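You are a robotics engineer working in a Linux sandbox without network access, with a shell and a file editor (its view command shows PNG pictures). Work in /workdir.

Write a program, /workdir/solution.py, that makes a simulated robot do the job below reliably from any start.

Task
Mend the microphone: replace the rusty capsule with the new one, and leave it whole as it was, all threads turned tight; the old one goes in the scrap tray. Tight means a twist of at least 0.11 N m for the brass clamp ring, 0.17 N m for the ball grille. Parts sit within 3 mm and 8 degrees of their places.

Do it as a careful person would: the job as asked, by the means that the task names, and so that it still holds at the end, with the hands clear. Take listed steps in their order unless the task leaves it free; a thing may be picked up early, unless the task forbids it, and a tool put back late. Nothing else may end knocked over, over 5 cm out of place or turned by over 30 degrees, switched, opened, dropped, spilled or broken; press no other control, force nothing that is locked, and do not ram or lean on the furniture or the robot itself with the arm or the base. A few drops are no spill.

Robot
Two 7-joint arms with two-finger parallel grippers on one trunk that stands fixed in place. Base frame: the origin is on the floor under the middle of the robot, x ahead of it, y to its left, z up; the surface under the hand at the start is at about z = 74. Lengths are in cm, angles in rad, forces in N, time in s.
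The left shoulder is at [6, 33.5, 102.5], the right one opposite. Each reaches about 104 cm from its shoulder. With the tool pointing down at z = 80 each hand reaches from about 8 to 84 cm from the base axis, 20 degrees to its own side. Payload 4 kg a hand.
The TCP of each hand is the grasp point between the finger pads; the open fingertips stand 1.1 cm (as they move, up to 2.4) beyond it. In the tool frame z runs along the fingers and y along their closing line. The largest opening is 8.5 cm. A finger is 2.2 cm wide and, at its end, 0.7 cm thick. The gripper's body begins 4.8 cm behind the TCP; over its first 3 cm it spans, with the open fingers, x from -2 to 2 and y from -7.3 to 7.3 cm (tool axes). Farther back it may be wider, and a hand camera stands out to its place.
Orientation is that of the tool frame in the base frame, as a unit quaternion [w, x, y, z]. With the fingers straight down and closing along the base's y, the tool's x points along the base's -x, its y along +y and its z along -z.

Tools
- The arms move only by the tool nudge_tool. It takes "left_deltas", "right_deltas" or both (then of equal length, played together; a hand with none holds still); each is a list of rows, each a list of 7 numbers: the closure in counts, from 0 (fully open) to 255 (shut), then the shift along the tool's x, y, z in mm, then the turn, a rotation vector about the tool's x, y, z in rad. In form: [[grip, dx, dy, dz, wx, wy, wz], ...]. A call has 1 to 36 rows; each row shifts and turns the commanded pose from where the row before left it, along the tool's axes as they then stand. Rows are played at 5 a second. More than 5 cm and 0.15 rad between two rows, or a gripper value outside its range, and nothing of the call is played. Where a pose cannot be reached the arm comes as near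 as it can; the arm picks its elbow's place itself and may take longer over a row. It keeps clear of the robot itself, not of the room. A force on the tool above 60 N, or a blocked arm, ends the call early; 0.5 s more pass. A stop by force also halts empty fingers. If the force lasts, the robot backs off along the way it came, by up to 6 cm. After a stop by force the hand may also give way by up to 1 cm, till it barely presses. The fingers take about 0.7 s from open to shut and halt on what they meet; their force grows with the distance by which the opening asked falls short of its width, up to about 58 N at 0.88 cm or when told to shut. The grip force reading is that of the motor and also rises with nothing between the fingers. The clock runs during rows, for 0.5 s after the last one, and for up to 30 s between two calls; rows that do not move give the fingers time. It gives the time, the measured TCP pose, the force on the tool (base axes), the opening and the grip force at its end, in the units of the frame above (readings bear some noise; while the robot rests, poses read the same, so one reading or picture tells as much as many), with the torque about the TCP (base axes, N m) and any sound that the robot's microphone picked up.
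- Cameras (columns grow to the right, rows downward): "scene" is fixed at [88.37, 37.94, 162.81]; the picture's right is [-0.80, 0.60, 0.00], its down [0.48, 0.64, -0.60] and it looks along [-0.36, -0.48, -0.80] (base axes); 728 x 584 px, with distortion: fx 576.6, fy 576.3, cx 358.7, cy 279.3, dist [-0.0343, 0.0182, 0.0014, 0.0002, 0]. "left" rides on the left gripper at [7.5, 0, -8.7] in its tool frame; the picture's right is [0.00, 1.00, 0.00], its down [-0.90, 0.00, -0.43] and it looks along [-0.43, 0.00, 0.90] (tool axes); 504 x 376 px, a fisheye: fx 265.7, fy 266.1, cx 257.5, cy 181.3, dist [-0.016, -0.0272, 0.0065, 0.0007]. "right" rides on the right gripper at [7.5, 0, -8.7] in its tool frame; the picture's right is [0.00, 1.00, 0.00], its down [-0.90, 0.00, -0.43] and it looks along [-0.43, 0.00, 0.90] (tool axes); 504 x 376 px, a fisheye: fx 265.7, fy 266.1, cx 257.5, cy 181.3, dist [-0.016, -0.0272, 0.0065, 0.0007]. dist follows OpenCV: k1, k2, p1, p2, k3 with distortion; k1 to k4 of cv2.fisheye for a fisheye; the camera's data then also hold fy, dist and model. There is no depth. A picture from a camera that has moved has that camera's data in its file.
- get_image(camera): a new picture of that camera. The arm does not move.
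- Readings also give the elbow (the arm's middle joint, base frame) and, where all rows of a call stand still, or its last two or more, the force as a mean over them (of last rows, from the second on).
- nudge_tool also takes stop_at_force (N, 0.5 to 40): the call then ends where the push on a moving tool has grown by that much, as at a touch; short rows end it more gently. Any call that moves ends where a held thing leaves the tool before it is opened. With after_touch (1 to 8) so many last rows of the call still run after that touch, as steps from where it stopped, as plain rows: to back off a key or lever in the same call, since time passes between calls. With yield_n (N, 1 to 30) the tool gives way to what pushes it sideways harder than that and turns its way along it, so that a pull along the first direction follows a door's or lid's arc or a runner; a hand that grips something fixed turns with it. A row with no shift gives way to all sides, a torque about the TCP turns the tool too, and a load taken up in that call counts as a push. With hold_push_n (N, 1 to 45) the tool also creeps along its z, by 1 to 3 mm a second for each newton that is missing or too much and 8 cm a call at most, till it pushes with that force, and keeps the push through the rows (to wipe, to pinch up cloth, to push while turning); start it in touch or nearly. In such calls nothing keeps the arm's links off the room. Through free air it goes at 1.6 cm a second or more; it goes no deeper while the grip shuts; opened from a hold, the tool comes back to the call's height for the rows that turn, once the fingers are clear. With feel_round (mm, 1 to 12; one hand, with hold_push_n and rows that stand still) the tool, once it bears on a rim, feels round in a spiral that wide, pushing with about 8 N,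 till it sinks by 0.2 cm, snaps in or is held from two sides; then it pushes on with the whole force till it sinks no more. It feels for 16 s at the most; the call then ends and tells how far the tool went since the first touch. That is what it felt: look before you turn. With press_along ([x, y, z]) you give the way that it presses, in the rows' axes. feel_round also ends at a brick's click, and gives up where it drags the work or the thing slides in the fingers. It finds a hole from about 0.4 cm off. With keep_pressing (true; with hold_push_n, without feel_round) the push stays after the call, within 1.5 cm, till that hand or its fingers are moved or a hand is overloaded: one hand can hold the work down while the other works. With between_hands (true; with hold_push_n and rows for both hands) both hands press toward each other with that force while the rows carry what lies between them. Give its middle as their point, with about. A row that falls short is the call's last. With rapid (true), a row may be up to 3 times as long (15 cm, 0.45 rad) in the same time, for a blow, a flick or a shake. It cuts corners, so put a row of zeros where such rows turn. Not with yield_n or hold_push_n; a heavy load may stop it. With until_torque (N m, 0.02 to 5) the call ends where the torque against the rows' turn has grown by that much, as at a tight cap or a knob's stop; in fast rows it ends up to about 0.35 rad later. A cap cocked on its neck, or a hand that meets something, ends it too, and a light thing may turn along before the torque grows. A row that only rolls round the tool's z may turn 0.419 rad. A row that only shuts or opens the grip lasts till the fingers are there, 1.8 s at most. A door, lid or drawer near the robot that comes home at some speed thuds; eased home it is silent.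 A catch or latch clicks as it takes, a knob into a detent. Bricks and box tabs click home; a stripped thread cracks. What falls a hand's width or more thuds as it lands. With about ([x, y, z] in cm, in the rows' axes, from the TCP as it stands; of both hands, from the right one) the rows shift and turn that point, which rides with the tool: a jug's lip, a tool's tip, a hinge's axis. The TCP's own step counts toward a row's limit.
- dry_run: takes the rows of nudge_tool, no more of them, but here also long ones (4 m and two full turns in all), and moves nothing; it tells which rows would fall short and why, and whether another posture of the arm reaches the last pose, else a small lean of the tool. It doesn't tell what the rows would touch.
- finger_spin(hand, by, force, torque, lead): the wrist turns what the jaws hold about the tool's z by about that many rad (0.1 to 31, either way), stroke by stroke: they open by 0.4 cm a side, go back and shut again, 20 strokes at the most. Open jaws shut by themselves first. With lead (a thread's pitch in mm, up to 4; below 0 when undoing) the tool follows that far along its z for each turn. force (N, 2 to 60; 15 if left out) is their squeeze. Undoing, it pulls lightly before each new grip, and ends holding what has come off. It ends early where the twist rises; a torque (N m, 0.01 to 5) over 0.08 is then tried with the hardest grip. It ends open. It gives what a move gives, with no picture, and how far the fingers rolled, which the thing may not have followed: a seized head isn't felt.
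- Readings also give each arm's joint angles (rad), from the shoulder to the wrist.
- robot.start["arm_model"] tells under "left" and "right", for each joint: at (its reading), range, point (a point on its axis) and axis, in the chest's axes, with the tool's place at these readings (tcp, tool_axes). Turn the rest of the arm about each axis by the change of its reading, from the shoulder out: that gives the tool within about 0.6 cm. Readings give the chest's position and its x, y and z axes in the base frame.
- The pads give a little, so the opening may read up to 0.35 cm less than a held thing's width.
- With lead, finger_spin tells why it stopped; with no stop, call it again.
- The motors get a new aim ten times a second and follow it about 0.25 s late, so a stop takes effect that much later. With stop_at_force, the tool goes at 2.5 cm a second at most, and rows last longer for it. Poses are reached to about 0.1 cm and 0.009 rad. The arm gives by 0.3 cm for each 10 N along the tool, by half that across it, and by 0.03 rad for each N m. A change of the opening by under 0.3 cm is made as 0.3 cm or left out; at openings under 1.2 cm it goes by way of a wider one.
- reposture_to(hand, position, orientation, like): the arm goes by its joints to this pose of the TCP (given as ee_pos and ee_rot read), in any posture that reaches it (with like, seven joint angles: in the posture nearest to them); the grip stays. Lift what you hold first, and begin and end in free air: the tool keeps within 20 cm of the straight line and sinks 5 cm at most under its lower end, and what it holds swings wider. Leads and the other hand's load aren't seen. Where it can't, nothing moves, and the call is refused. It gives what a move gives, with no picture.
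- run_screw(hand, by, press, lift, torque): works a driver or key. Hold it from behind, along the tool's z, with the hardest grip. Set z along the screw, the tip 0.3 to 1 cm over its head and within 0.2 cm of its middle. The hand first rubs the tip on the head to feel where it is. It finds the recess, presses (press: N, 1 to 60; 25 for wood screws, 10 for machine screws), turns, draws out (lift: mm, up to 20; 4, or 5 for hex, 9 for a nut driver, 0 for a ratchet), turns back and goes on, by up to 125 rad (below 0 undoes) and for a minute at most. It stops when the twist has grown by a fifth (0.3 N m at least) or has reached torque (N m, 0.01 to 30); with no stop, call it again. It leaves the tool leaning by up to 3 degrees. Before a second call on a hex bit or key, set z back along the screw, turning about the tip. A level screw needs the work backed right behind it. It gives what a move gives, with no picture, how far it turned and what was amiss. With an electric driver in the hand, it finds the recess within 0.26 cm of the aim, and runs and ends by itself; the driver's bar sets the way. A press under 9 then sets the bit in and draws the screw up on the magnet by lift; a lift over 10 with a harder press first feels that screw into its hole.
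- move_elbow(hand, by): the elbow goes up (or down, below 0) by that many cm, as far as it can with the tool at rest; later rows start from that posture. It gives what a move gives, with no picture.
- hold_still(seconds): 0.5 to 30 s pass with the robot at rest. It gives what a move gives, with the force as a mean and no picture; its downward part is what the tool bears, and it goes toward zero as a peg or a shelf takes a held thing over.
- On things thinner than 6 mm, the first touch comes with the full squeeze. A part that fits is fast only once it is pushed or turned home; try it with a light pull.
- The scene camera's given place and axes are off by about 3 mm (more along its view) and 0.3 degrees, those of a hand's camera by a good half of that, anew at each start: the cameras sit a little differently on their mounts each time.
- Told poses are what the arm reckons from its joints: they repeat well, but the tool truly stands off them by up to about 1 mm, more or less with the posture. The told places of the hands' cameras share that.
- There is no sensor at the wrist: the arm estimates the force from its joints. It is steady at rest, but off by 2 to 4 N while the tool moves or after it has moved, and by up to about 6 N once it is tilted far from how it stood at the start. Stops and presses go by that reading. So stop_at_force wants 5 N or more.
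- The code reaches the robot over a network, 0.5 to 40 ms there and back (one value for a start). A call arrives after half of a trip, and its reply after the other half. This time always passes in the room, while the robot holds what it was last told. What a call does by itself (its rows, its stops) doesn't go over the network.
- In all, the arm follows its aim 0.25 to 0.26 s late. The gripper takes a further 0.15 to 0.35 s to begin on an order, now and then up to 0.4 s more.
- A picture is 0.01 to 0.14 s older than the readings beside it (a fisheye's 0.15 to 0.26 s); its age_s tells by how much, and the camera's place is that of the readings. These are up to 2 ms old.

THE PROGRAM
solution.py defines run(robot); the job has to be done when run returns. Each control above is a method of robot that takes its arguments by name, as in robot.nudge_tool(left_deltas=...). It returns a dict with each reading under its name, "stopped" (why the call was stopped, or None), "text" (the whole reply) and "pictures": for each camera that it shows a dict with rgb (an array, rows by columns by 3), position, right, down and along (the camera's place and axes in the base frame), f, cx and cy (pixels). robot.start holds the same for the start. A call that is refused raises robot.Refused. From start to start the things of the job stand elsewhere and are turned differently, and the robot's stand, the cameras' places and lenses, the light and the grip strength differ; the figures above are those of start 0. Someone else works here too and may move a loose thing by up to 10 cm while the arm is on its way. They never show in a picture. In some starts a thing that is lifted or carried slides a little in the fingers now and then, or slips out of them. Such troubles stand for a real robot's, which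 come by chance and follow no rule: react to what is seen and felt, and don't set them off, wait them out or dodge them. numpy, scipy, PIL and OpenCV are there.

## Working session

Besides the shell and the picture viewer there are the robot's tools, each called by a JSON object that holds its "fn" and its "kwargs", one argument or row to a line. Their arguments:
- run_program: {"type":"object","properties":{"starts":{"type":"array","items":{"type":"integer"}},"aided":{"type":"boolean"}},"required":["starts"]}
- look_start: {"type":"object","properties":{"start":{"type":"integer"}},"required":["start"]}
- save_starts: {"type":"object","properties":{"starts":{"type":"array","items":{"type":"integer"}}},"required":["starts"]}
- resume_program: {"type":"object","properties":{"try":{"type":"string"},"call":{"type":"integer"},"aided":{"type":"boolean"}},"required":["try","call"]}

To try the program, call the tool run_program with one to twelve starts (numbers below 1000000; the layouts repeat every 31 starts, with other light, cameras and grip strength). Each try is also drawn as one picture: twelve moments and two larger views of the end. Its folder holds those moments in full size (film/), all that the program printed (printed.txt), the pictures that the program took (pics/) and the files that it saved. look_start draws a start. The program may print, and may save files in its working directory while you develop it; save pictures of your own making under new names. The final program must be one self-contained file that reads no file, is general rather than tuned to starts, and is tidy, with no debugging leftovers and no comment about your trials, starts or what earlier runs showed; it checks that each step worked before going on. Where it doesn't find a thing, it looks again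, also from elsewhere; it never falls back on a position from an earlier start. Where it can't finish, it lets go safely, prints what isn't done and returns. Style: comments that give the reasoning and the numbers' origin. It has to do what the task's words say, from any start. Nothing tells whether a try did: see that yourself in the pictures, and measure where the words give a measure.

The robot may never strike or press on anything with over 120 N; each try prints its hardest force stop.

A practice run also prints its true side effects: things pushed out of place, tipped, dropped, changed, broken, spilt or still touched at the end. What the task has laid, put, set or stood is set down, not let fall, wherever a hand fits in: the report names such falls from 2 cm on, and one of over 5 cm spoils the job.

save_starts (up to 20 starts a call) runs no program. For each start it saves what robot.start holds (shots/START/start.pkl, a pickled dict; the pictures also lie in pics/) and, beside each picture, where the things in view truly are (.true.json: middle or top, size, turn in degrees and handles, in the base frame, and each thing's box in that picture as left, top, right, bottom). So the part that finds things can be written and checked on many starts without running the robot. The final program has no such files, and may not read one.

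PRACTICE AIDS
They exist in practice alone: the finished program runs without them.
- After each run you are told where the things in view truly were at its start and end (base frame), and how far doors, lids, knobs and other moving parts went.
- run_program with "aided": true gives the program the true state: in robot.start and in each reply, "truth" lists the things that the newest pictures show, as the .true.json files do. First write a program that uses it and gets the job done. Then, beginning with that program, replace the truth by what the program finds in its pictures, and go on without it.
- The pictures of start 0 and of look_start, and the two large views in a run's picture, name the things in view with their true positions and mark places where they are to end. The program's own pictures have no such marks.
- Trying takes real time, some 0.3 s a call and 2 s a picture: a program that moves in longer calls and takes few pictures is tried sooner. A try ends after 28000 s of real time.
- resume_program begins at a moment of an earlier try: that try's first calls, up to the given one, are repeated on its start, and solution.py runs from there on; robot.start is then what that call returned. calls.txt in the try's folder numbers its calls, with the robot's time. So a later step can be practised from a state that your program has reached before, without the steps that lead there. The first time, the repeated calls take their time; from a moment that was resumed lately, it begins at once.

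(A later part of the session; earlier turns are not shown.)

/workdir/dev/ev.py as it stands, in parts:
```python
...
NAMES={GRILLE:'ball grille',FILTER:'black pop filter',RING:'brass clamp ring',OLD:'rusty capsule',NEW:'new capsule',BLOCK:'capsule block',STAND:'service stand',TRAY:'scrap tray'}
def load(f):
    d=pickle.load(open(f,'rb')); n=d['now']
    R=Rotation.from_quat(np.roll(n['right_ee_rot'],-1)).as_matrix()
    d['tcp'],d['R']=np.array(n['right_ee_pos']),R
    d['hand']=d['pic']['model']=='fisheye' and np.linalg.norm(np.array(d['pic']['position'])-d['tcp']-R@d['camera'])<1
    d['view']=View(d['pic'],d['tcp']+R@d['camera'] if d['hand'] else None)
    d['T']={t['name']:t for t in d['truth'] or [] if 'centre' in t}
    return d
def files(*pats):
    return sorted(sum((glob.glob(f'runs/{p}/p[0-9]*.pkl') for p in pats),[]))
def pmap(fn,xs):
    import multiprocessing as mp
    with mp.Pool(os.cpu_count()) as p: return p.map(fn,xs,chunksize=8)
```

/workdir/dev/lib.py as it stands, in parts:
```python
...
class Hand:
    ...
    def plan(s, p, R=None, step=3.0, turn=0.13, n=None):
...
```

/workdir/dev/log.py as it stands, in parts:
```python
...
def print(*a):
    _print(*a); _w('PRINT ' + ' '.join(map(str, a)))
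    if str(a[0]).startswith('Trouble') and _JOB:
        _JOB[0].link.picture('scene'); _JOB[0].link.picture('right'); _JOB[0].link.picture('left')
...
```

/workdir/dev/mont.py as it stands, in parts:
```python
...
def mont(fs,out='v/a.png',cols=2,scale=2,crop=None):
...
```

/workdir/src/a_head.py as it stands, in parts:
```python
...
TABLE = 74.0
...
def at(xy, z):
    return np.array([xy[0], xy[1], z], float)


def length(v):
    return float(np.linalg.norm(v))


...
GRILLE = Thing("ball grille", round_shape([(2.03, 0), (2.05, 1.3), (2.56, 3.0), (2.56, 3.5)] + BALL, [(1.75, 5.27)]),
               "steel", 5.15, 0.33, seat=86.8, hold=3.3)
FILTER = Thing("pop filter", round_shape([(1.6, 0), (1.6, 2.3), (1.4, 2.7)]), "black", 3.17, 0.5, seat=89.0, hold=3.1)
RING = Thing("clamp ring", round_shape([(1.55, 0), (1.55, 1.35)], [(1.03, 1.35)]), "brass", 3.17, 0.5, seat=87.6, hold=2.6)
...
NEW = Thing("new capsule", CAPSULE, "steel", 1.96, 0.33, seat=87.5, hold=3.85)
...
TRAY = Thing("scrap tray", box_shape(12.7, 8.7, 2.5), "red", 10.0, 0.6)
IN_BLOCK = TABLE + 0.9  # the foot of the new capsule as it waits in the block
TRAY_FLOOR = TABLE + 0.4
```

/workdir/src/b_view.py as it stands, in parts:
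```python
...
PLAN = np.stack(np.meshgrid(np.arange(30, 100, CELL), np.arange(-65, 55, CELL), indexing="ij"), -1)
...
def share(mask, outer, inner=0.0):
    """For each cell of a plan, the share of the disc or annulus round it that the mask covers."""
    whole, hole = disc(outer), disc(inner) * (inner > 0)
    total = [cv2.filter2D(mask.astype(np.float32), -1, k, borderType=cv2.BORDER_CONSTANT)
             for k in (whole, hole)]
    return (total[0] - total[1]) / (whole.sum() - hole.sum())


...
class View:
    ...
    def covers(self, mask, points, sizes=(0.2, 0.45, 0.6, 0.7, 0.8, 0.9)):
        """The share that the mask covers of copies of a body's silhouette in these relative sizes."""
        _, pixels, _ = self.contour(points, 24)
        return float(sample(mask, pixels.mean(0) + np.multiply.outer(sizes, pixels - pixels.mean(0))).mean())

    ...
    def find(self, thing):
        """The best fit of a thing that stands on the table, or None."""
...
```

```bash
cd /workdir && sed -n 331,800p src/d_job.py
```

```text
            self.take_off(OLD)
        self.release()  # the tray lies under the left arm
        if not self.held:
            self.fetch(OLD)
        self.set_down(at(self.find_tray().place, TRAY_FLOOR))
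        tray, view = self.search(TRAY)
        if not self.in_tray(view, tray):
            raise Trouble("the rusty capsule isn't in the tray")

    # Putting together

    def feel_round(self, force):
        arm = self.right
        arm.play(Pose(), Pose(), hold_push_n=force, feel_round=4)
        self.check_held()

    def lower_on(self, part, yaw):
        """Lower the carried part along the axis till it bears on its thread or seat, up to 0.3 cm over its place."""
        arm = self.right
        self.travel(self.axis, yaw=yaw)
        self.check_held()
        foot = arm.place + part.hold * arm.axes[:, 2]
        if length(self.look().fit(part.shape, foot, reach=1.0).place - foot) > 0.45:
            raise Trouble(f"the {part.name} has slid in the fingers")
        top = max(under.seat + under.height for under in self.stack)
        arm.go(Pose(at(self.axis, top + part.hold + 0.6)), step=1.5)
        home = part.seat + part.hold
        # The squashed filter springs back as it meets the capsule, and that is felt as a touch.
        for _ in range(1 + (part is FILTER)):
            if arm.place[2] > home + 0.5:
                arm.play(Pose(at(self.axis, (arm.place[2] + home) / 2)), Pose(at(self.axis, home - 0.6)), step=0.3, stop_at_force=6)
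                self.check_held()
        if arm.place[2] > home + 0.5:
            self.link.picture("left")
            self.feel_round(10)
        if arm.place[2] > home + 0.5:
            raise Trouble(f"the {part.name} doesn't go down")
        self.stack.append(part)
        self.held = None

    def push_home(self):
        """Press in steps of about 5 N till the capsule snaps in; that takes up to 45 N."""
        arm = self.right
        start, rest = arm.aim.place, arm.force[2]
        for _ in range(12):
            if "snap" in self.link.sounds or arm.force[2] - rest > 45:
                break
            arm.play(arm.raised(-0.3), step=0.15)
        arm.play(Pose(start), Pose(jaws=NEW.width + 2))
        return "snap" in self.link.sounds

    def plug_in(self):
        self.link.sounds = ""
        self.lower_on(NEW, self.right.aim.yaw)
        if self.push_home():
            return
        # A weak grip slides down the capsule; the shut fingertips can push on its top instead.
        top = NEW.seat + NEW.height + 2.4
        self.right.go(Pose(at(self.axis, top + 1.5)), Pose(jaws=0))
        self.right.play(Pose(at(self.axis, top - 0.5)), step=0.3, stop_at_force=6)
        if not self.push_home():
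            raise Trouble("the new capsule doesn't snap in")

    def screw_on(self, part):
        arm, left = self.right, self.left
        self.lower_on(part, 0.0)
        z, turned = arm.place[2], 0.0
        arm.play(Pose(jaws=part.width + 1.2))  # so that it settles square, in case it has tipped in the fingers
        while turned < THREAD[part] + 3 * np.pi:
            self.grip(part, LIGHT if part is GRILLE else FIRM)
            # Once the part bears, the twist grows by 1.3 N m a rad, and from 0.45 on the handle may turn
            # in the left hand; so near the thread's end the strokes are short and slow.
            free = THREAD[part] - turned
            start = arm.aim.yaw
            end = max(arm.yaw_at(-ROLL_END), start - max(free, 0.35))
            sink = PITCH * (start - end) / (2 * np.pi)
            # While the arm moves, its torque reading wanders by up to 0.25 N m, so a stop proves nothing;
            # after one the hand also swings back a little, and has to take up the twist again.
            if arm.play(Pose(at(self.axis, z - 0.12)), Pose(at(self.axis, z - 0.12 - sink), end),
                        roll=0.22 if free > 0.35 else 0.09, until_torque=0.45):
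                arm.play(Pose(yaw=arm.aim.yaw - 0.12), roll=0.04)
            turned += start - arm.aim.yaw
            z -= PITCH * (start - arm.aim.yaw) / (2 * np.pi)
            # At rest, the twist is what both arms lose as the jaws open; that is good to 0.05 N m.
            loaded = arm.twist - left.twist
            arm.play(Pose(jaws=part.width + 1.2))
            twist = (loaded - arm.twist + left.twist) / 2
            print(f"{part.name}: {turned:.1f} rad, {twist:.2f} N m")
            if twist > TIGHT[part] + 0.1:
                if turned < THREAD[part] - np.pi:
                    raise Trouble(f"the {part.name} has jammed after {turned:.1f} rad")
                return
            if arm.aim.yaw - arm.yaw_at(-ROLL_END) < 0.45:
                back = min(arm.yaw_at(ROLL_END), arm.aim.yaw + max(0, THREAD[part] - turned) + 2.5)
                arm.go(Pose(at(self.axis, z), back))
        raise Trouble(f"the {part.name} doesn't get tight")

    def mount(self, part):
        self.steady()
        self.remove(part)  # after a failed try it comes off again, for a fresh grip on the table
        self.fetch(part)
        if part in TIGHT:
            self.screw_on(part)
        elif part is FILTER:
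            self.lower_on(part, self.right.aim.yaw)
            self.right.play(Pose(jaws=part.width + 2))
            self.travel(self.axis, yaw=self.right.aim.yaw)
            view = self.look()
            if view.covers(view.colours[part.colour], part.shape[0] + at(self.axis, part.seat)) < 0.7:
                self.held = self.stack.pop()
                raise Trouble(f"the {part.name} hasn't stayed on")
        else:
            self.plug_in()

    # The whole

    def recover(self):
        """Get the right hand empty and clear, and find out what has become of the part it carried."""
        arm, part = self.right, self.held
        if not self.hold_z:
            self.release()
        if part and arm.holds(part.width):
            return self.park()
        self.held = None
        arm.play(Pose(jaws=min(OPEN, arm.opening + 2)))
        if self.hold_z:
            self.press_handle(0)  # a pull may have lifted it
        if self.axis is not None:
            self.travel(arm.aim.place, yaw=arm.aim.yaw)
        if part:
            self.places[part] = arm.aim.place[:2]
            if self.hold_z and length(self.places[part] - self.axis) < 2:
                self.straddle(part, FRONT)
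                if arm.squeeze(part.width, FIRM):
                    self.stack.append(part)
                arm.play(Pose(jaws=part.width + 2))

    def attempt(self, step, *arguments):
        for count in range(5):
            try:
                if count:
                    self.recover()
                step(*arguments)
                return True
            except Trouble as trouble:
                print(f"Trouble: {trouble}.")
        return False

    def leave(self):
        self.recover()
        self.release()
        if self.axis is not None:
            self.travel(self.axis + (0, -10), 103, jaws=OPEN)

    def run(self):
        steps = [("finding the microphone", self.survey)]
        steps += [(f"taking off the {part.name}", self.remove, part) for part in (GRILLE, FILTER, RING)]
        steps += [("putting the rusty capsule in the tray", self.scrap)]
        steps += [(f"fitting the {part.name}", self.mount, part) for part in (NEW, RING, FILTER, GRILLE)]
        while steps and self.attempt(*steps[0][1:]):
            steps.pop(0)
        if not self.attempt(self.leave):
            steps.append(["taking the hands clear"])
        print("Not done: " + ", ".join(step[0] for step in steps) if steps else "The microphone is mended.")


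def run(robot):
    Job(robot).run()
```

```bash
cd /workdir && cat dev/ev.py dev/e1.py dev/log.py dev/drops.py dev/mont.py dev/lg.sh; ls runs | tail -60; nproc; df -h . | tail -1
```

```text
"""scores of true and false candidates over all logged pictures"""
import sys,pickle,glob,numpy as np,os
os.environ['OMP_NUM_THREADS']='1'
exec(''.join(open(f).read() for f in sorted(glob.glob('src/[ab]_*.py'))))
cv2.setNumThreads(1)
NAMES={GRILLE:'ball grille',FILTER:'black pop filter',RING:'brass clamp ring',OLD:'rusty capsule',NEW:'new capsule',BLOCK:'capsule block',STAND:'service stand',TRAY:'scrap tray'}
def load(f):
    d=pickle.load(open(f,'rb')); n=d['now']
    R=Rotation.from_quat(np.roll(n['right_ee_rot'],-1)).as_matrix()
    d['tcp'],d['R']=np.array(n['right_ee_pos']),R
    d['hand']=d['pic']['model']=='fisheye' and np.linalg.norm(np.array(d['pic']['position'])-d['tcp']-R@d['camera'])<1
    d['view']=View(d['pic'],d['tcp']+R@d['camera'] if d['hand'] else None)
    d['T']={t['name']:t for t in d['truth'] or [] if 'centre' in t}
    return d
def files(*pats):
    return sorted(sum((glob.glob(f'runs/{p}/p[0-9]*.pkl') for p in pats),[]))
def pmap(fn,xs):
    import multiprocessing as mp
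    with mp.Pool(os.cpu_count()) as p: return p.map(fn,xs,chunksize=8)
exec(open('dev/ev.py').read())
PART={'grille':GRILLE,'filter':FILTER,'ring':RING,'capsule':NEW}
def one(f):
    d=load(f); w=d['where']; v=d['view']; out=[]
    if not d['hand']: return out
    if w.endswith('search') and 'fetch' in w and 'scrap' not in w:
        for th in (GRILLE,FILTER,RING,BLOCK):
            t=d['T'].get(NAMES[th]); least,th.least=th.least,0.05
            fit=v.find(th); th.least=least
            target=th is (BLOCK if 'capsule' in w else PART[w.split('/')[0].split(':')[1]])
            there=t is not None and t['centre'][2]<78
            err=length(fit.place[:2]-t['centre'][:2]) if fit and there else None
            out.append(('far',th.name,f,target,there,fit.quality if fit else 0,err))
    if w.split('/')[-1].startswith('fetch') and d['now']['right_opening']>8:
        th=PART[w.split(':')[-1]]; t=d['T'].get(NAMES[th])
        if t:
            p=at(t['centre'],IN_BLOCK if th is NEW else TABLE); fit=v.fit(th.shape,p+(.2,-.2,0))
            out.append(('near',th.name,f,True,True,fit.quality,length(fit.place-p)))
            fit=v.fit(th.shape,p+(2.5,-2,0)); out.append(('nearfalse',th.name,f,True,True,fit.quality,length(fit.place-p)))
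    return out
R=sum(pmap(one,files('025*','027*','028*','029*')),[])
pickle.dump(R,open('/tmp/e1.pk','wb'))
def q(x): return f"n={len(x)} "+' '.join(f'{v:.2f}' for v in np.percentile(x,[0,5,25,50,95,100])) if len(x) else ''
for kind in ('far','near','nearfalse'):
  for n in sorted({r[1] for r in R}):
    X=[r for r in R if r[:2]==(kind,n)]
    if not X: continue
    print(kind,n)
    good=[r for r in X if r[6] is not None and r[6]<.8]
    print('   target ok',q([r[5] for r in good if r[3]]),' err',q([r[6] for r in good if r[3]]))
    if kind=='far': print('   other ok ',q([r[5] for r in good if not r[3]]))
    print('   false    ',q([r[5] for r in X if r not in good and r[5]>0]),' missed targets',[r[2] for r in X if r[3] and r not in good][:5] if kind!='nearfalse' else '')


# ---- dev logging (not part of the solution)
import time as _time, pickle as _pickle, traceback as _tb, sys as _sys
_LOG = open('log.txt', 'w')
def _w(s): _LOG.write(s + '\n'); _LOG.flush()
def _where():
    f, names = _sys._getframe(2), []
    while f:
        if isinstance(f.f_locals.get('self'), Job) and not f.f_code.co_name.startswith(('<', '_')) and f.f_code.co_name not in ('run', 'attempt', 'look'):
            p = f.f_locals.get('part')
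            names.append(f.f_code.co_name + (':' + p.name.split()[-1] if p else ''))
        f = f.f_back
    return '/'.join(names[::-1])
def _truth(r):
    S = {'ball grille': 'G', 'black pop filter': 'F', 'brass clamp ring': 'R', 'rusty capsule': 'O', 'new capsule': 'N', 'microphone handle': 'H', 'service stand': 'S', 'capsule block': 'B', 'scrap tray': 'T', 'microphone leaflet': 'L'}
    out = []
    for t in r.get('truth', []):
        if 'centre' in t:
            x = f"{S.get(t['name'], t['name'])}{t['centre']}y{t['yaw']:.0f}t{t['tilt']}".replace(' ', '')
            if _SEEN.get(t['name']) != x: out.append(x)
            _SEEN[t['name']] = x
    return ' '.join(out)
_SEEN = {}
_N = [0]; _J = []; _LAST = [[]]
_call, _picture, _fit = Link.call, Link.picture, View.fit
def _logcall(self, control, **a):
    _t = _time.time(); _call(self, control, **a); r = self.now; _N[0] += 1
    s = f"#{_N[0]} t={r['clock']:.1f} ({_time.time()-_t:.0f}) {_where()}"
    for side in ('right', 'left'):
        if side + '_deltas' in a or (side == 'right' and control != 'nudge_tool'):
            s += f" {side[0].upper()} p={r[side+'_ee_pos']} j7={r[side+'_joint angles'][6]:.2f} f={r[side+'_contact_force']} tz={r[side+'_torque'][2]} w={r[side+'_opening']} ff={r[side+'_finger_force']}".replace(', ', ',')
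    if 'left_deltas' not in a: s += f" Lz={r['left_ee_pos'][2]} Lfz={r['left_contact_force'][2]} Ltz={r['left_torque'][2]}"
    if r['stopped']: s += ' STOP ' + r['stopped'][:200]
    for l in r['text'].split('\n'):
        if not l.startswith(('left', 'right', 'chest', 'clock', 'stopped')): s += ' {' + l[:150] + '}'
    t = _truth(r)
    if t: s += ' TRUTH ' + t
    _w(s); _J.append((_N[0], _where(), r['left_joint angles'], r['right_joint angles']))
    return r
def _logpic(self, camera):
    old = self.now['right_ee_pos']; self.now = {k: v for k, v in self.now.items() if k != 'truth'}
    p = _picture(self, camera); r = self.now; _N[0] += 1
    _w(f"#{_N[0]} PIC {camera} {_where()} {_truth(r)}" + (f" tcp={r['right_ee_pos']}" if r['right_ee_pos'] != old else ''))
    _pickle.dump({'pic': p, 'now': {k: v for k, v in self.now.items() if k not in ('pictures', 'arm_model')}, 'truth': r.get('truth'), 'where': _where(), 'camera': _JOB[0].camera.copy()}, open(f'p{_N[0]:03d}.pkl', 'wb'))
    return p
def _logfit(self, solid, xy, *a, **k):
    out = _fit(self, solid, xy, *a, **k)
    if _sys._getframe(1).f_code.co_name != 'find': _w(f"     fit {_sys._getframe(1).f_code.co_name} {np.round(xy,2)} -> {np.round(out[0],2)} q={out[2]:.2f}")
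    return out
_find = View.find
def _logfind(self, thing, *a, **k):
    out = _find(self, thing, *a, **k)
    _w(f"     find {thing.name} " + (f"{np.round(out[0],2)} q={out[2]:.2f}" if out else 'none'))
    return out
View.find = _logfind
Link.call, Link.picture, View.fit = _logcall, _logpic, _logfit
_print = print
def print(*a):
    _print(*a); _w('PRINT ' + ' '.join(map(str, a)))
    if str(a[0]).startswith('Trouble') and _JOB:
        _JOB[0].link.picture('scene'); _JOB[0].link.picture('right'); _JOB[0].link.picture('left')
_JOB = []; _init = Job.__init__
def _jobinit(self, robot): _init(self, robot); _JOB.append(self)
Job.__init__ = _jobinit
_cal = Job.calibrate
def _logcal(self): _cal(self); _w(f'     calibrated axis {self.axis.round(2)} camera {self.camera.round(2)}')
Job.calibrate = _logcal
_THINGS = dict(GRILLE=GRILLE, FILTER=FILTER, RING=RING, OLD=OLD, NEW=NEW, NECK=NECK, STAND=STAND, BLOCK=BLOCK, TRAY=TRAY)
_NAME = {v: k for k, v in _THINGS.items()}
def _lit(v):
    if isinstance(v, Thing): return _NAME[v]
    if isinstance(v, Pose): return 'Pose(' + ','.join(map(_lit, v)) + ')'
    if isinstance(v, np.ndarray): return f'np.array({v.round(5).tolist()})'
    if isinstance(v, dict): return '{' + ','.join(f'{_lit(k)}:{_lit(x)}' for k, x in v.items()) + '}'
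    if isinstance(v, (list, tuple)): return '[' + ','.join(map(_lit, v)) + ']'
    if isinstance(v, (np.floating, float)): return repr(float(v))
    if isinstance(v, np.bool_): return repr(bool(v))
    return repr(v)
_attempt = Job.attempt; _STEP = [0]; _RESUME = {}
def _logattempt(self, step, *a):
    _STEP[0] += 1
    if _RESUME:
        if _STEP[0] < _RESUME['step']: return True
        if _STEP[0] == _RESUME['step']:
            self.__dict__.update(_RESUME['job']); self.link.strength = _RESUME['strength']; _N[0] = _RESUME['call']
            self.left.aim, self.right.aim = _RESUME['aims']
            if _RESUME.get('sync'): self.left.correct(1.0); self.right.correct(1.0)
            if 'experiment' in globals(): experiment(self); raise SystemExit
    job = {k: v for k, v in self.__dict__.items() if k not in ('link', 'left', 'right')}
    with open('states.txt', 'a') as f:
        f.write('_RESUME = ' + _lit(dict(call=_N[0], step=_STEP[0], job=job, strength=self.link.strength, aims=[self.left.aim, self.right.aim])) + '\n')
    return _attempt(self, step, *a)
Job.attempt = _logattempt
_run = run
def run(robot):
    t0, c0 = _time.time(), _time.process_time()
    _w('start ' + _truth(robot.start))
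    try: _run(robot)
    except SystemExit: pass
    except Exception: print(_tb.format_exc()[-900:])
    for c in ('scene', 'right', 'left'):
        r = robot.get_image(camera=c); _w(f'end {c} ' + _truth(r))
        _pickle.dump({'pic': r['pictures'][c], 'truth': r.get('truth')}, open(f'end_{c}.pkl', 'wb'))
    _pickle.dump({'J': _J, 'model': robot.start.get('arm_model')}, open('joints.pk', 'wb'))
    print(f'real {_time.time()-t0:.0f} s, cpu {_time.process_time()-c0:.0f} s')

# ---- dev experiment: let capsules go during their lift, and see where they land
def _where_is(job, name):
    for cam in ('right', 'scene', 'left'):
        job.link.picture(cam)
        for t in job.link.now.get('truth', []):
            if t['name'] == name and 'centre' in t: return np.array(t['centre']), t['tilt']
    return None, None
def _drop(job, part, z0, h):
    arm = job.right; xy = arm.aim.place[:2]
    arm.play(Pose(at(xy, z0 + h - 0.7)), step=0.5)
    arm.play(Pose(at(xy, z0 + h + 2), jaws=part.width + 0.8), step=0.5)
    job.held = None
    job.travel(xy, yaw=arm.aim.yaw, jaws=OPEN)
    c, tilt = _where_is(job, part.name)
    _print(f'{part.name} let go at {h:.1f}: {None if c is None else (c - at(xy, 0)).round(1)} tilt {tilt}')
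    return c, tilt
def _shots(job, c):
    if c is None: return
    for d, z in (((0, 0), 95.5), ((-4, -9), 100), ((0, 0), 82.5)):
        if z < 90 and (length(c[:2] - job.axis) < 12 or c[0] < job.axis[0] - 6): continue
        job.travel(c[:2] + d, z, jaws=OPEN); job.link.picture('right')
def _scrap(job):
    arm = job.right; rng = np.random.default_rng(int(abs(job.link.robot.start['right_ee_pos'][0]) * 100))
    for h in rng.permutation([2, 3.5, 5]):
        job.unplug(OLD)
        c, tilt = _drop(job, OLD, OLD.seat + OLD.hold, h)
        if c is None or c[2] < 88 or tilt > 20: break
    job.release()
    c, tilt = _where_is(job, OLD.name); _print(f'after release {None if c is None else (c - at(job.axis, 0)).round(1)} tilt {tilt}')
    _shots(job, c)
    for h in list(rng.permutation([2, 3.5, 5])) + [0]:
        job.unused = True; job.places[NEW] = job.places[BLOCK]
        job.fetch(NEW); z0 = arm.aim.place[2] - 3
        if not h:
            job.travel(job.axis + (-3, -18)); spot = job.free_spot(job.look()); job.travel(spot, 85)
            a = rng.uniform(0, 6.28); arm.go(Pose(at(spot, 79.5), lean=0.45 * np.array([np.cos(a), np.sin(a), 0]))); arm.play(Pose(jaws=5)); job.held = None
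            job.travel(spot); c, tilt = _where_is(job, NEW.name); _print('toppled', c, tilt); break
        arm.play(Pose(at(arm.aim.place, z0 + 1)))
        c, tilt = _drop(job, NEW, z0, h)
        if c is None or tilt > 20: break
    _shots(job, c)
    raise SystemExit
Job.scrap = _scrap
import sys,pickle,cv2,numpy as np,glob,os
def load(f):
    if f.endswith('.pkl'):
        return pickle.load(open(f,'rb'))['pic']['rgb'][:,:,::-1].copy()
    return cv2.imread(f)
def mont(fs,out='v/a.png',cols=2,scale=2,crop=None):
    ims=[]
    for f in fs:
        im=load(f)
        if crop: im=im[crop[1]:crop[3],crop[0]:crop[2]]
        im=cv2.resize(im,None,fx=scale,fy=scale,interpolation=cv2.INTER_CUBIC if scale>1 else cv2.INTER_AREA)
        cv2.putText(im,os.path.basename(f)[:-4],(5,15),0,.5,(0,255,255),1)
        ims.append(im)
    H=max(i.shape[0] for i in ims);W=max(i.shape[1] for i in ims)
    ims=[cv2.copyMakeBorder(i,0,H-i.shape[0],0,W-i.shape[1],0) for i in ims]
    while len(ims)%cols: ims.append(np.zeros_like(ims[0]))
    cv2.imwrite(out,np.vstack([np.hstack(ims[i:i+cols]) for i in range(0,len(ims),cols)]))
if __name__=='__main__':
    import argparse
    a=argparse.ArgumentParser();a.add_argument('fs',nargs='+');a.add_argument('-c',type=int,default=2);a.add_argument('-s',type=float,default=2);a.add_argument('-r');a.add_argument('-o',default='v/a.png')
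    a=a.parse_args()
    mont(a.fs,a.o,a.c,a.s,list(map(int,a.r.split(','))) if a.r else None)
#!/bin/bash
# lg.sh run from to : compact log
awk -v a=$2 -v b=$3 '/^#/{n=substr($1,2)+0} n>=a&&n<=b' runs/$1/log.txt | sed -E 's/ Ltz=[-0-9.]+//; s/stopped in row/row/; s/: the force on the tool changed.*//; s/ \(right hand\)//' | cut -c1-${4:-210}
020_start6
020_start7
021_start0
022_start0
022_start2
022_start21
022_start9
023_start2
023_start21
023_start40
023_start43
024_start43
025_start101
025_start103
025_start106
025_start108
025_start112
025_start117
025_start118
025_start120
026_start117
026_start120
026_start13
026_start14
026_start18
026_start20
026_start5
026_start6
027_start117
027_start118
027_start120
027_start131
027_start134
027_start137
027_start140
027_start18
028_start141
028_start142
028_start143
028_start144
028_start145
028_start146
028_start147
028_start148
028_start150
028_start152
028_start153
028_start154
029_start155
029_start156
029_start157
029_start158
029_start159
029_start160
029_start161
029_start162
029_start163
029_start164
029_start165
029_start166
2
/dev/vda        252G  3.0G   79G   4% /
```

```bash
cd /workdir && cat > dev/e2.py <<'EOF'
exec(open('dev/ev.py').read())
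def one(f):
    d=load(f); w=d['where']; v=d['view']
    if not d['hand'] or 'scrap' not in w or not (w.endswith('search') or w.endswith('find_tray')): return None
    t=d['T'].get('rusty capsule'); tr=v.find(TRAY)
    if tr is None: return (f,w,None)
    inside = (np.abs((PLAN - tr.place[:2]) @ tr.turn[:2, :2]) < (6.0, 4.0)).all(2)
    rust = v.plan(v.colours["rust"], TRAY_FLOOR + 1) > 0.5
    old=share(inside & rust, 1.0).max()
    return (f,w,old,None if t is None else (t['centre'],t['tilt']),d['tcp'].round(1))
R=[r for r in pmap(one,files('025*','026*','027*','028*')) if r]
for r in R:
    if r[1]=='scrap/search' or r[2] is None: print(r)
print([round(float(r[2]),2) for r in R if r[1]!='scrap/search' and r[2] is not None])
pickle.dump(R,open('/tmp/e2.pk','wb'))
EOF
python3 dev/e2.py
```

```text
('runs/025_start101/p093.pkl', 'scrap/search', np.float32(0.42857143), ([63.2, 17.2, 76.2], 0), array([58.3, 17.5, 95.5]))
('runs/025_start103/p090.pkl', 'scrap/search', np.float32(0.71428573), ([59.6, 17.6, 76.2], 0), array([55.1, 17.9, 95.4]))
('runs/025_start106/p087.pkl', 'scrap/search', np.float32(0.7755102), ([64.3, 3.6, 76.2], 0), array([59.4,  3.7, 95.5]))
('runs/025_start108/p088.pkl', 'scrap/search', np.float32(0.7346939), ([62.1, 6.6, 76.2], 0), array([57.2,  6.8, 95.5]))
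('runs/025_start112/p086.pkl', 'scrap/search', np.float32(0.71428573), ([67.0, 12.7, 76.2], 0), array([62.4, 12.7, 95.5]))
('runs/027_start117/p090.pkl', 'scrap/search', np.float32(0.6530612), ([70.7, 7.0, 76.2], 0), array([65.8,  7.2, 95.5]))
('runs/027_start118/p084.pkl', 'scrap/search', np.float32(0.75510204), ([52.3, 25.9, 76.2], 0), array([47.3, 25.8, 95.5]))
('runs/027_start120/p109.pkl', 'scrap/search', np.float32(0.6938776), ([59.6, 8.1, 76.2], 0), array([54.9,  8. , 95.5]))
('runs/027_start131/p091.pkl', 'scrap/search', np.float32(0.71428573), ([59.7, 14.4, 76.2], 0), array([54.6, 14.5, 95.5]))
('runs/027_start134/p091.pkl', 'scrap/search', np.float32(0.6938776), ([59.8, 17.5, 76.2], 0), array([54.9, 17.6, 95.5]))
('runs/027_start137/p089.pkl', 'scrap/search', np.float32(0.6530612), ([64.3, 3.5, 76.2], 0), array([59.4,  3.5, 95.5]))
('runs/027_start140/p088.pkl', 'scrap/search', np.float32(0.7755102), ([52.3, 11.8, 76.2], 0), array([47.6, 11.9, 95.5]))
('runs/027_start18/p087.pkl', 'scrap/search', np.float32(0.71428573), ([56.6, 27.1, 75.5], 95), array([53.5, 28.1, 95.5]))
('runs/028_start141/p090.pkl', 'scrap/search', np.float32(0.7346939), ([60.7, 13.0, 76.2], 0), array([55.8, 12.9, 95.5]))
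('runs/028_start142/p089.pkl', 'scrap/search', np.float32(0.79591835), ([56.4, 27.1, 75.5], 95), array([53.7, 27.9, 95.4]))
('runs/028_start143/p087.pkl', 'scrap/search', np.float32(0.53061223), ([67.0, 12.6, 76.2], 0), array([62. , 12.6, 95.5]))
('runs/028_start144/p089.pkl', 'scrap/search', np.float32(0.71428573), ([63.5, 2.4, 76.2], 0), array([58.5,  2.3, 95.5]))
('runs/028_start145/p089.pkl', 'scrap/search', np.float32(0.79591835), ([61.8, 28.1, 75.5], 95), array([59.5, 29.4, 95.6]))
('runs/028_start146/p088.pkl', 'scrap/search', np.float32(0.67346936), ([66.2, 19.4, 75.5], 95), array([64.2, 20.2, 95.5]))
('runs/028_start147/p090.pkl', 'scrap/search', np.float32(0.67346936), ([65.5, 3.4, 76.2], 0), array([60.5,  3.1, 95.5]))
('runs/028_start148/p106.pkl', 'scrap/search', np.float32(0.5102041), ([70.9, 7.1, 76.2], 0), array([65.8,  7.2, 95.5]))
('runs/028_start150/p089.pkl', 'scrap/search', np.float32(0.46938777), ([63.5, 17.9, 76.2], 0), array([58.7, 17.8, 95.5]))
('runs/028_start152/p088.pkl', 'scrap/search', np.float32(0.30612245), ([68.7, 12.8, 76.2], 0), array([63.7, 12.8, 95.5]))
('runs/028_start153/p089.pkl', 'scrap/search', np.float32(0.5510204), ([65.4, 14.5, 76.2], 0), array([60.6, 14.5, 95.5]))
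('runs/028_start154/p092.pkl', 'scrap/search', np.float32(0.7346939), ([54.0, 13.6, 76.2], 0), array([49. , 13.6, 95.4]))
[0.0, 0.0, 0.0, 0.0, 0.0, 0.02, 0.0, 0.12, 0.0, 0.04, 0.0, 0.02, 0.0, 0.0, 0.0, 0.02, 0.0, 0.04, 0.0, 0.0, 0.0, 0.02, 0.0, 0.04, 0.0, 0.35, 0.0, 0.12, 0.0, 0.35, 0.0, 0.04, 0.0, 0.0, 0.0, 0.0, 0.0, 0.0, 0.0, 0.1, 0.0, 0.02, 0.0, 0.04, 0.0, 0.02, 0.71, 0.98, 0.65, 1.0, 0.98, 0.73, 0.98, 0.65, 1.0, 0.98, 0.73, 0.98, 0.67, 1.0, 0.98, 0.78, 0.98, 0.67, 0.98, 1.0, 0.0, 0.0, 0.0, 0.0]
```

```bash
cd /workdir && python3 - <<'EOF'
import pickle,subprocess
R=pickle.load(open('/tmp/e2.pk','rb'))
fs=[r[0] for r in R if r[1]=='scrap/search']
exec(open('dev/mont.py').read().split("if __name__")[0])
mont(fs[:1]+fs[12:13]+fs[14:16]+fs[17:19]+fs[20:25]+[r[0] for r in R if r[1]!='scrap/search' and r[2] is not None and 0.3<r[2]<0.4][:1],'v/a.png',4,1.3,(130,60,390,300))
EOF
```

```text
(no output)
```

View /workdir/v/a.png

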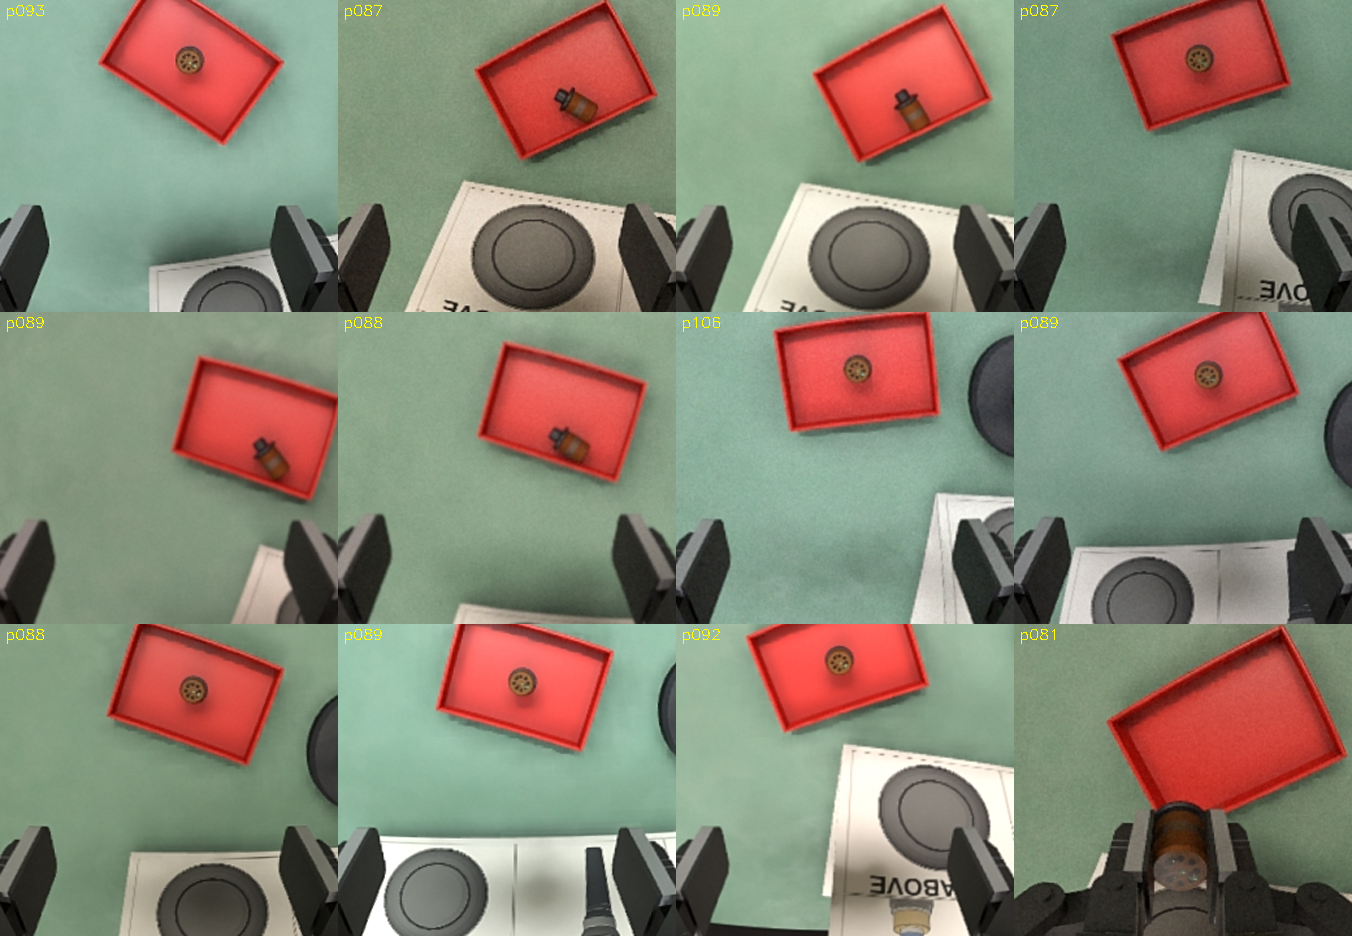

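```bash
cd /workdir && cat > dev/e2.py <<'EOF'
exec(open('dev/ev.py').read())
def one(f):
    d=load(f); w=d['where']; v=d['view']
    if not d['hand'] or 'scrap' not in w or not (w.endswith('search') or w.endswith('find_tray')): return None
    t=d['T'].get('rusty capsule'); tr=v.find(TRAY)
    if tr is None: return (f,w,None)
    inside = (np.abs((PLAN - tr.place[:2]) @ tr.turn[:2, :2]) < (5.8, 3.8)).all(2)
    log=np.log(cv2.GaussianBlur(d['pic']['rgb'].astype(np.float32),(0,0),.7)+12)
    out=[]
    for img,th in ((log[...,1]-log[...,0],.3),(log[...,1]-log[...,0],.2),(2*log[...,1]-log[...,0]-log[...,2],.3),(2*log[...,1]-log[...,0]-log[...,2],.4)):
        p=v.plan(img,TRAY_FLOOR+1)
        out.append(float(share(inside&(p>np.median(p[inside])+th),1.0).max()))
    p=v.plan(v.colours['red'],TRAY_FLOOR+1)
    out.append(float(share(inside&(p<.5),1.0).max()))
    return (f,w,out,None if t is None else (t['centre'],t['tilt']),d['tcp'].round(1))
R=[r for r in pmap(one,files('025*','026*','027*','028*')) if r]
for r in R:
    if r[1]=='scrap/search' or r[2] is None: print(r[0],np.round(r[2],2))
print()
for r in R:
    if r[1]!='scrap/search' and r[2] is not None and '152' not in r[0]: print(r[0],r[1],np.round(r[2],2))
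pickle.dump(R,open('/tmp/e2.pk','wb'))
EOF
python3 dev/e2.py
```

```text
runs/025_start101/p093.pkl [1. 1. 1. 1. 1.]
runs/025_start103/p090.pkl [0.98 1.   1.   1.   0.98]
runs/025_start106/p087.pkl [1.   1.   1.   1.   0.94]
runs/025_start108/p088.pkl [1.   1.   1.   1.   0.98]
runs/025_start112/p086.pkl [0.98 1.   1.   1.   0.96]
runs/027_start117/p090.pkl [1.   1.   1.   1.   0.98]
runs/027_start118/p084.pkl [1.   1.   1.   1.   0.94]
runs/027_start120/p109.pkl [1.   1.   1.   1.   0.98]
runs/027_start131/p091.pkl [1.   1.   1.   1.   0.98]
runs/027_start134/p091.pkl [1.   1.   1.   0.98 0.96]
runs/027_start137/p089.pkl [1.   1.   1.   1.   0.98]
runs/027_start140/p088.pkl [1.   1.   1.   1.   0.96]
runs/027_start18/p087.pkl [0.76 0.94 1.   0.96 0.94]
runs/028_start141/p090.pkl [1.   1.   1.   1.   0.92]
runs/028_start142/p089.pkl [0.88 0.94 1.   0.98 0.94]
runs/028_start143/p087.pkl [1. 1. 1. 1. 1.]
runs/028_start144/p089.pkl [0.98 1.   1.   0.98 0.98]
runs/028_start145/p089.pkl [0.78 0.94 1.   0.96 0.92]
runs/028_start146/p088.pkl [0.73 0.96 1.   1.   0.92]
runs/028_start147/p090.pkl [1.   1.   1.   0.98 0.98]
runs/028_start148/p106.pkl [0.98 1.   1.   1.   0.96]
runs/028_start150/p089.pkl [0.98 1.   1.   1.   0.98]
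runs/028_start152/p088.pkl [0.98 1.   1.   0.98 0.98]
runs/028_start153/p089.pkl [0.98 1.   1.   1.   0.98]
runs/028_start154/p092.pkl [1.   1.   1.   1.   0.98]

runs/025_start101/p085.pkl scrap/find_tray/search [0.   0.51 0.   0.   0.  ]
runs/025_start101/p087.pkl scrap/find_tray [0.   0.55 0.   0.   0.  ]
runs/025_start103/p082.pkl scrap/find_tray/search [0.   0.61 0.   0.   0.  ]
runs/025_start103/p084.pkl scrap/find_tray [0.  0.8 0.  0.  0. ]
runs/025_start106/p079.pkl scrap/find_tray/search [0. 0. 0. 0. 0.]
runs/025_start106/p081.pkl scrap/find_tray [0.   0.53 0.   0.   0.  ]
runs/025_start108/p080.pkl scrap/find_tray/search [0. 0. 0. 0. 0.]
runs/025_start108/p082.pkl scrap/find_tray [0. 0. 0. 0. 0.]
runs/025_start112/p078.pkl scrap/find_tray/search [0. 0. 0. 0. 0.]
runs/025_start112/p080.pkl scrap/find_tray [0. 0. 0. 0. 0.]
runs/027_start117/p082.pkl scrap/find_tray/search [0. 0. 0. 0. 0.]
runs/027_start117/p084.pkl scrap/find_tray [0. 0. 0. 0. 0.]
runs/027_start118/p076.pkl scrap/find_tray/search [0. 0. 0. 0. 0.]
runs/027_start118/p078.pkl scrap/find_tray [0. 0. 0. 0. 0.]
runs/027_start120/p101.pkl scrap/find_tray/search [0.   0.08 0.   0.   0.  ]
runs/027_start120/p103.pkl scrap/find_tray [0. 0. 0. 0. 0.]
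runs/027_start131/p083.pkl scrap/find_tray/search [0. 0. 0. 0. 0.]
runs/027_start131/p085.pkl scrap/find_tray [0. 0. 0. 0. 0.]
runs/027_start134/p083.pkl scrap/find_tray/search [0.   0.31 0.   0.   0.  ]
runs/027_start134/p085.pkl scrap/find_tray [0.  0.8 0.  0.  0. ]
runs/027_start137/p081.pkl scrap/find_tray/search [0.   0.04 0.   0.   0.  ]
runs/027_start137/p083.pkl scrap/find_tray [0.   0.69 0.   0.   0.  ]
runs/027_start140/p080.pkl scrap/find_tray/search [0. 0. 0. 0. 0.]
runs/027_start140/p082.pkl scrap/find_tray [0. 0. 0. 0. 0.]
runs/027_start18/p079.pkl scrap/find_tray/search [0.   0.84 0.02 0.   0.  ]
runs/027_start18/p081.pkl scrap/find_tray [0.61 1.   0.61 0.61 0.61]
runs/028_start141/p082.pkl scrap/find_tray/search [0.   0.37 0.   0.   0.  ]
runs/028_start141/p084.pkl scrap/find_tray [0.   0.18 0.   0.   0.  ]
runs/028_start142/p081.pkl scrap/find_tray/search [0.   0.78 0.   0.   0.  ]
runs/028_start142/p083.pkl scrap/find_tray [0.76 1.   0.76 0.69 0.69]
runs/028_start143/p079.pkl scrap/find_tray/search [0. 0. 0. 0. 0.]
runs/028_start143/p081.pkl scrap/find_tray [0.   0.06 0.   0.   0.  ]
runs/028_start144/p081.pkl scrap/find_tray/search [0. 0. 0. 0. 0.]
runs/028_start144/p083.pkl scrap/find_tray [0. 0. 0. 0. 0.]
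runs/028_start145/p081.pkl scrap/find_tray/search [0. 0. 0. 0. 0.]
runs/028_start145/p083.pkl scrap/find_tray [0.08 0.08 0.06 0.   0.  ]
runs/028_start146/p080.pkl scrap/find_tray/search [0. 0. 0. 0. 0.]
runs/028_start146/p082.pkl scrap/find_tray [0.02 0.06 0.02 0.   0.  ]
runs/028_start147/p082.pkl scrap/find_tray/search [0. 0. 0. 0. 0.]
runs/028_start147/p084.pkl scrap/find_tray [0. 0. 0. 0. 0.]
runs/028_start148/p098.pkl scrap/find_tray/search [0. 0. 0. 0. 0.]
runs/028_start148/p100.pkl scrap/find_tray [0. 0. 0. 0. 0.]
runs/028_start150/p081.pkl scrap/find_tray/search [0. 0. 0. 0. 0.]
runs/028_start150/p083.pkl scrap/find_tray [0.   0.41 0.   0.   0.  ]
runs/028_start153/p081.pkl scrap/find_tray/search [0.   0.18 0.   0.   0.  ]
runs/028_start153/p083.pkl scrap/find_tray [0.02 0.43 0.   0.   0.  ]
runs/028_start154/p084.pkl scrap/find_tray/search [0. 0. 0. 0. 0.]
runs/028_start154/p086.pkl scrap/find_tray [0. 0. 0. 0. 0.]
```

```bash
cd /workdir && cat > dev/e3.py <<'EOF'
exec(open('dev/ev.py').read())
PART={'grille':GRILLE,'filter':FILTER,'ring':RING,'capsule':NEW}
def one(f):
    d=load(f); w=d['where']; v=d['view']; out=[]
    if not d['hand']: return out
    if w.split('/')[-1].startswith('fetch') and d['now']['right_opening']>8:
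        th=PART[w.split(':')[-1]]; t=d['T'].get(NAMES[th])
        if t:
            p=at(t['centre'],IN_BLOCK if th is NEW else TABLE)
            for kind,off in [('near',(.2,-.2,0))]+[('false',(r*np.cos(a),r*np.sin(a),0)) for r in (2,3,4.5) for a in (0.3,2,4,5.2)]:
                fit=v.fit(th.shape,p+off)
                c=v.covers(v.colours[th.colour],th.shape[0]+fit.place)
                out.append((kind,th.name,f,fit.quality,c,length(fit.place-p)))
    return out
R=sum(pmap(one,files('025*','026*','027*','028*','029*')),[])
def q(x): return f"n={len(x)} "+' '.join(f'{v:.2f}' for v in np.percentile(x,[0,2,5,25,50,75,95,100])) if len(x) else ''
for n in sorted({r[1] for r in R}):
  for kind in ('near','false'):
    X=[r for r in R if r[:2]==(kind,n) and (r[5]<.8)==(kind=='near')]
    print(kind,n); print('  q',q([r[3] for r in X])); print('  c',q([r[4] for r in X])); print('  s',q([r[3]*min(1,2*r[4]) for r in X]))
    if kind=='near': print('  low',[(r[2],round(r[3],2),round(r[4],2)) for r in sorted(X,key=lambda r:r[3]*min(1,2*r[4]))[:4]])
EOF
python3 dev/e3.py
```

```text
near ball grille
  q n=27 0.35 0.36 0.38 0.45 0.51 0.57 0.62 0.63
  c n=27 0.41 0.48 0.56 0.60 0.70 0.74 0.79 0.87
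  s n=27 0.35 0.36 0.38 0.45 0.49 0.57 0.62 0.63
  low [('runs/027_start118/p168.pkl', 0.35, 0.79), ('runs/025_start112/p199.pkl', 0.36, 0.65), ('runs/028_start146/p193.pkl', 0.41, 0.61), ('runs/025_start106/p172.pkl', 0.41, 0.59)]
false ball grille
  q n=324 0.03 0.03 0.04 0.07 0.09 0.13 0.18 0.23
  c n=324 0.00 0.00 0.00 0.12 0.24 0.48 0.65 0.81
  s n=324 0.00 0.00 0.00 0.02 0.04 0.11 0.15 0.23
near clamp ring
  q n=26 0.61 0.78 0.95 0.96 0.97 0.98 0.99 0.99
  c n=26 0.57 0.64 0.70 0.72 0.73 0.74 0.75 0.75
  s n=26 0.61 0.78 0.95 0.96 0.97 0.98 0.99 0.99
  low [('runs/028_start145/p137.pkl', 0.61, 0.57), ('runs/027_start118/p123.pkl', 0.95, 0.75), ('runs/028_start144/p124.pkl', 0.96, 0.71), ('runs/027_start117/p131.pkl', 0.96, 0.73)]
false clamp ring
  q n=297 0.00 0.01 0.01 0.03 0.05 0.07 0.17 0.20
  c n=297 0.00 0.00 0.00 0.00 0.11 0.18 0.45 0.52
  s n=297 0.00 0.00 0.00 0.00 0.01 0.02 0.14 0.16
near new capsule
  q n=64 0.00 0.29 0.30 0.44 0.49 0.52 0.55 0.56
  c n=64 0.00 0.27 0.27 0.31 0.33 0.35 0.38 0.40
  s n=64 0.00 0.20 0.22 0.28 0.32 0.35 0.39 0.42
  low [('runs/029_start163/p162.pkl', 0.0, 0.0), ('runs/028_start146/p103.pkl', 0.29, 0.33), ('runs/029_start157/p111.pkl', 0.41, 0.27), ('runs/028_start145/p114.pkl', 0.31, 0.36)]
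false new capsule
  q n=768 0.00 0.03 0.05 0.08 0.17 0.23 0.30 0.39
  c n=768 0.00 0.00 0.00 0.00 0.03 0.29 0.58 0.72
  s n=768 0.00 0.00 0.00 0.00 0.01 0.11 0.25 0.31
near pop filter
  q n=31 0.99 0.99 0.99 1.00 1.00 1.00 1.00 1.00
  c n=31 0.99 0.99 0.99 1.00 1.00 1.00 1.00 1.00
  s n=31 0.99 0.99 0.99 1.00 1.00 1.00 1.00 1.00
  low [('runs/025_start101/p174.pkl', 0.99, 1.0), ('runs/025_start103/p175.pkl', 0.99, 1.0), ('runs/027_start117/p158.pkl', 0.99, 1.0), ('runs/025_start112/p171.pkl', 0.99, 1.0)]
false pop filter
  q n=324 0.00 0.01 0.01 0.03 0.04 0.06 0.10 1.00
  c n=324 0.00 0.00 0.00 0.00 0.00 0.01 0.71 1.00
  s n=324 0.00 0.00 0.00 0.00 0.00 0.00 0.09 1.00
```

```bash
cd /workdir && cat > /tmp/s.py <<'EOF'
exec(open('dev/ev.py').read())
fs=['runs/029_start163/p162.pkl','runs/028_start146/p103.pkl','runs/029_start157/p111.pkl','runs/028_start145/p114.pkl']
ims=[]
for f in fs:
    d=load(f); v=d['view']; t=d['T']['new capsule']; print(f,t['centre'],t['tilt'],d['tcp'])
    im=d['pic']['rgb'].copy()
    m=np.zeros_like(im)
    m[...,2]=255*(v.colours['steel']>0); m[...,0]=255*v.colours['wood']; m[...,1]=120*v.table
    ims.append(np.vstack([im[20:260,130:390],m[20:260,130:390]]))
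cv2.imwrite('v/a.png',cv2.resize(np.hstack(ims)[:,:,::-1],None,fx=1.4,fy=1.4))
EOF
python3 /tmp/s.py; grep -n "#15[5-9]\|#16[0-5]" runs/029_start163/log.txt | cut -c1-260
```

```text
runs/029_start163/p162.pkl [63.4, -31.1, 75.8] 0 [ 60.21 -12.84  82.68]
runs/028_start146/p103.pkl [62.0, -18.9, 76.7] 0 [ 61.96 -18.72  82.73]
runs/029_start157/p111.pkl [63.0, -11.1, 76.7] 0 [ 62.9  -10.87  82.72]
runs/028_start145/p114.pkl [62.3, -10.7, 76.7] 0 [ 62.35 -10.71  82.73]
191:#155 t=286.8 (6)  R p=[60.87,-17.2,82.96] j7=-1.46 f=[0.1,1.0,-0.7] tz=-0.15 w=1.92 ff=49.6 Lz=115.03 Lfz=-1.0 Ltz=0.06 TRUTH N[60.9,-17.1,81.0]y48t0
192:#156 t=288.6 (5)  R p=[60.88,-17.23,85.68] j7=-1.48 f=[-0.7,1.5,-0.4] tz=-0.14 w=2.76 ff=0.1 Lz=115.03 Lfz=-1.2 Ltz=0.06 TRUTH N[63.4,-31.1,75.8]y-37t0 B[60.6,-12.9,75.8]y76t16
193:#157 t=290.9 (6) travel R p=[60.92,-17.25,95.4] j7=-1.55 f=[0.5,0.7,-0.4] tz=0.15 w=8.53 ff=0.0 Lz=115.03 Lfz=-1.5 Ltz=0.09
194:#158 PIC right  
195:#159 t=293.4 (7) fetch:capsule/search/travel R p=[61.07,-17.04,95.43] j7=-0.14 f=[-0.7,1.0,-1.4] tz=-0.03 w=8.53 ff=0.1 Lz=115.03 Lfz=-1.5 Ltz=0.08
196:#160 PIC right fetch:capsule/search 
201:#161 t=297.1 (7) fetch:capsule/travel R p=[60.21,-12.84,82.68] j7=-1.09 f=[-0.9,0.6,0.4] tz=0.05 w=8.53 ff=0.1 Lz=115.04 Lfz=-1.5 Ltz=0.0
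202:#162 PIC right fetch:capsule 
205:#163 PIC scene  
206:#164 PIC right  
207:#165 PIC left  
```

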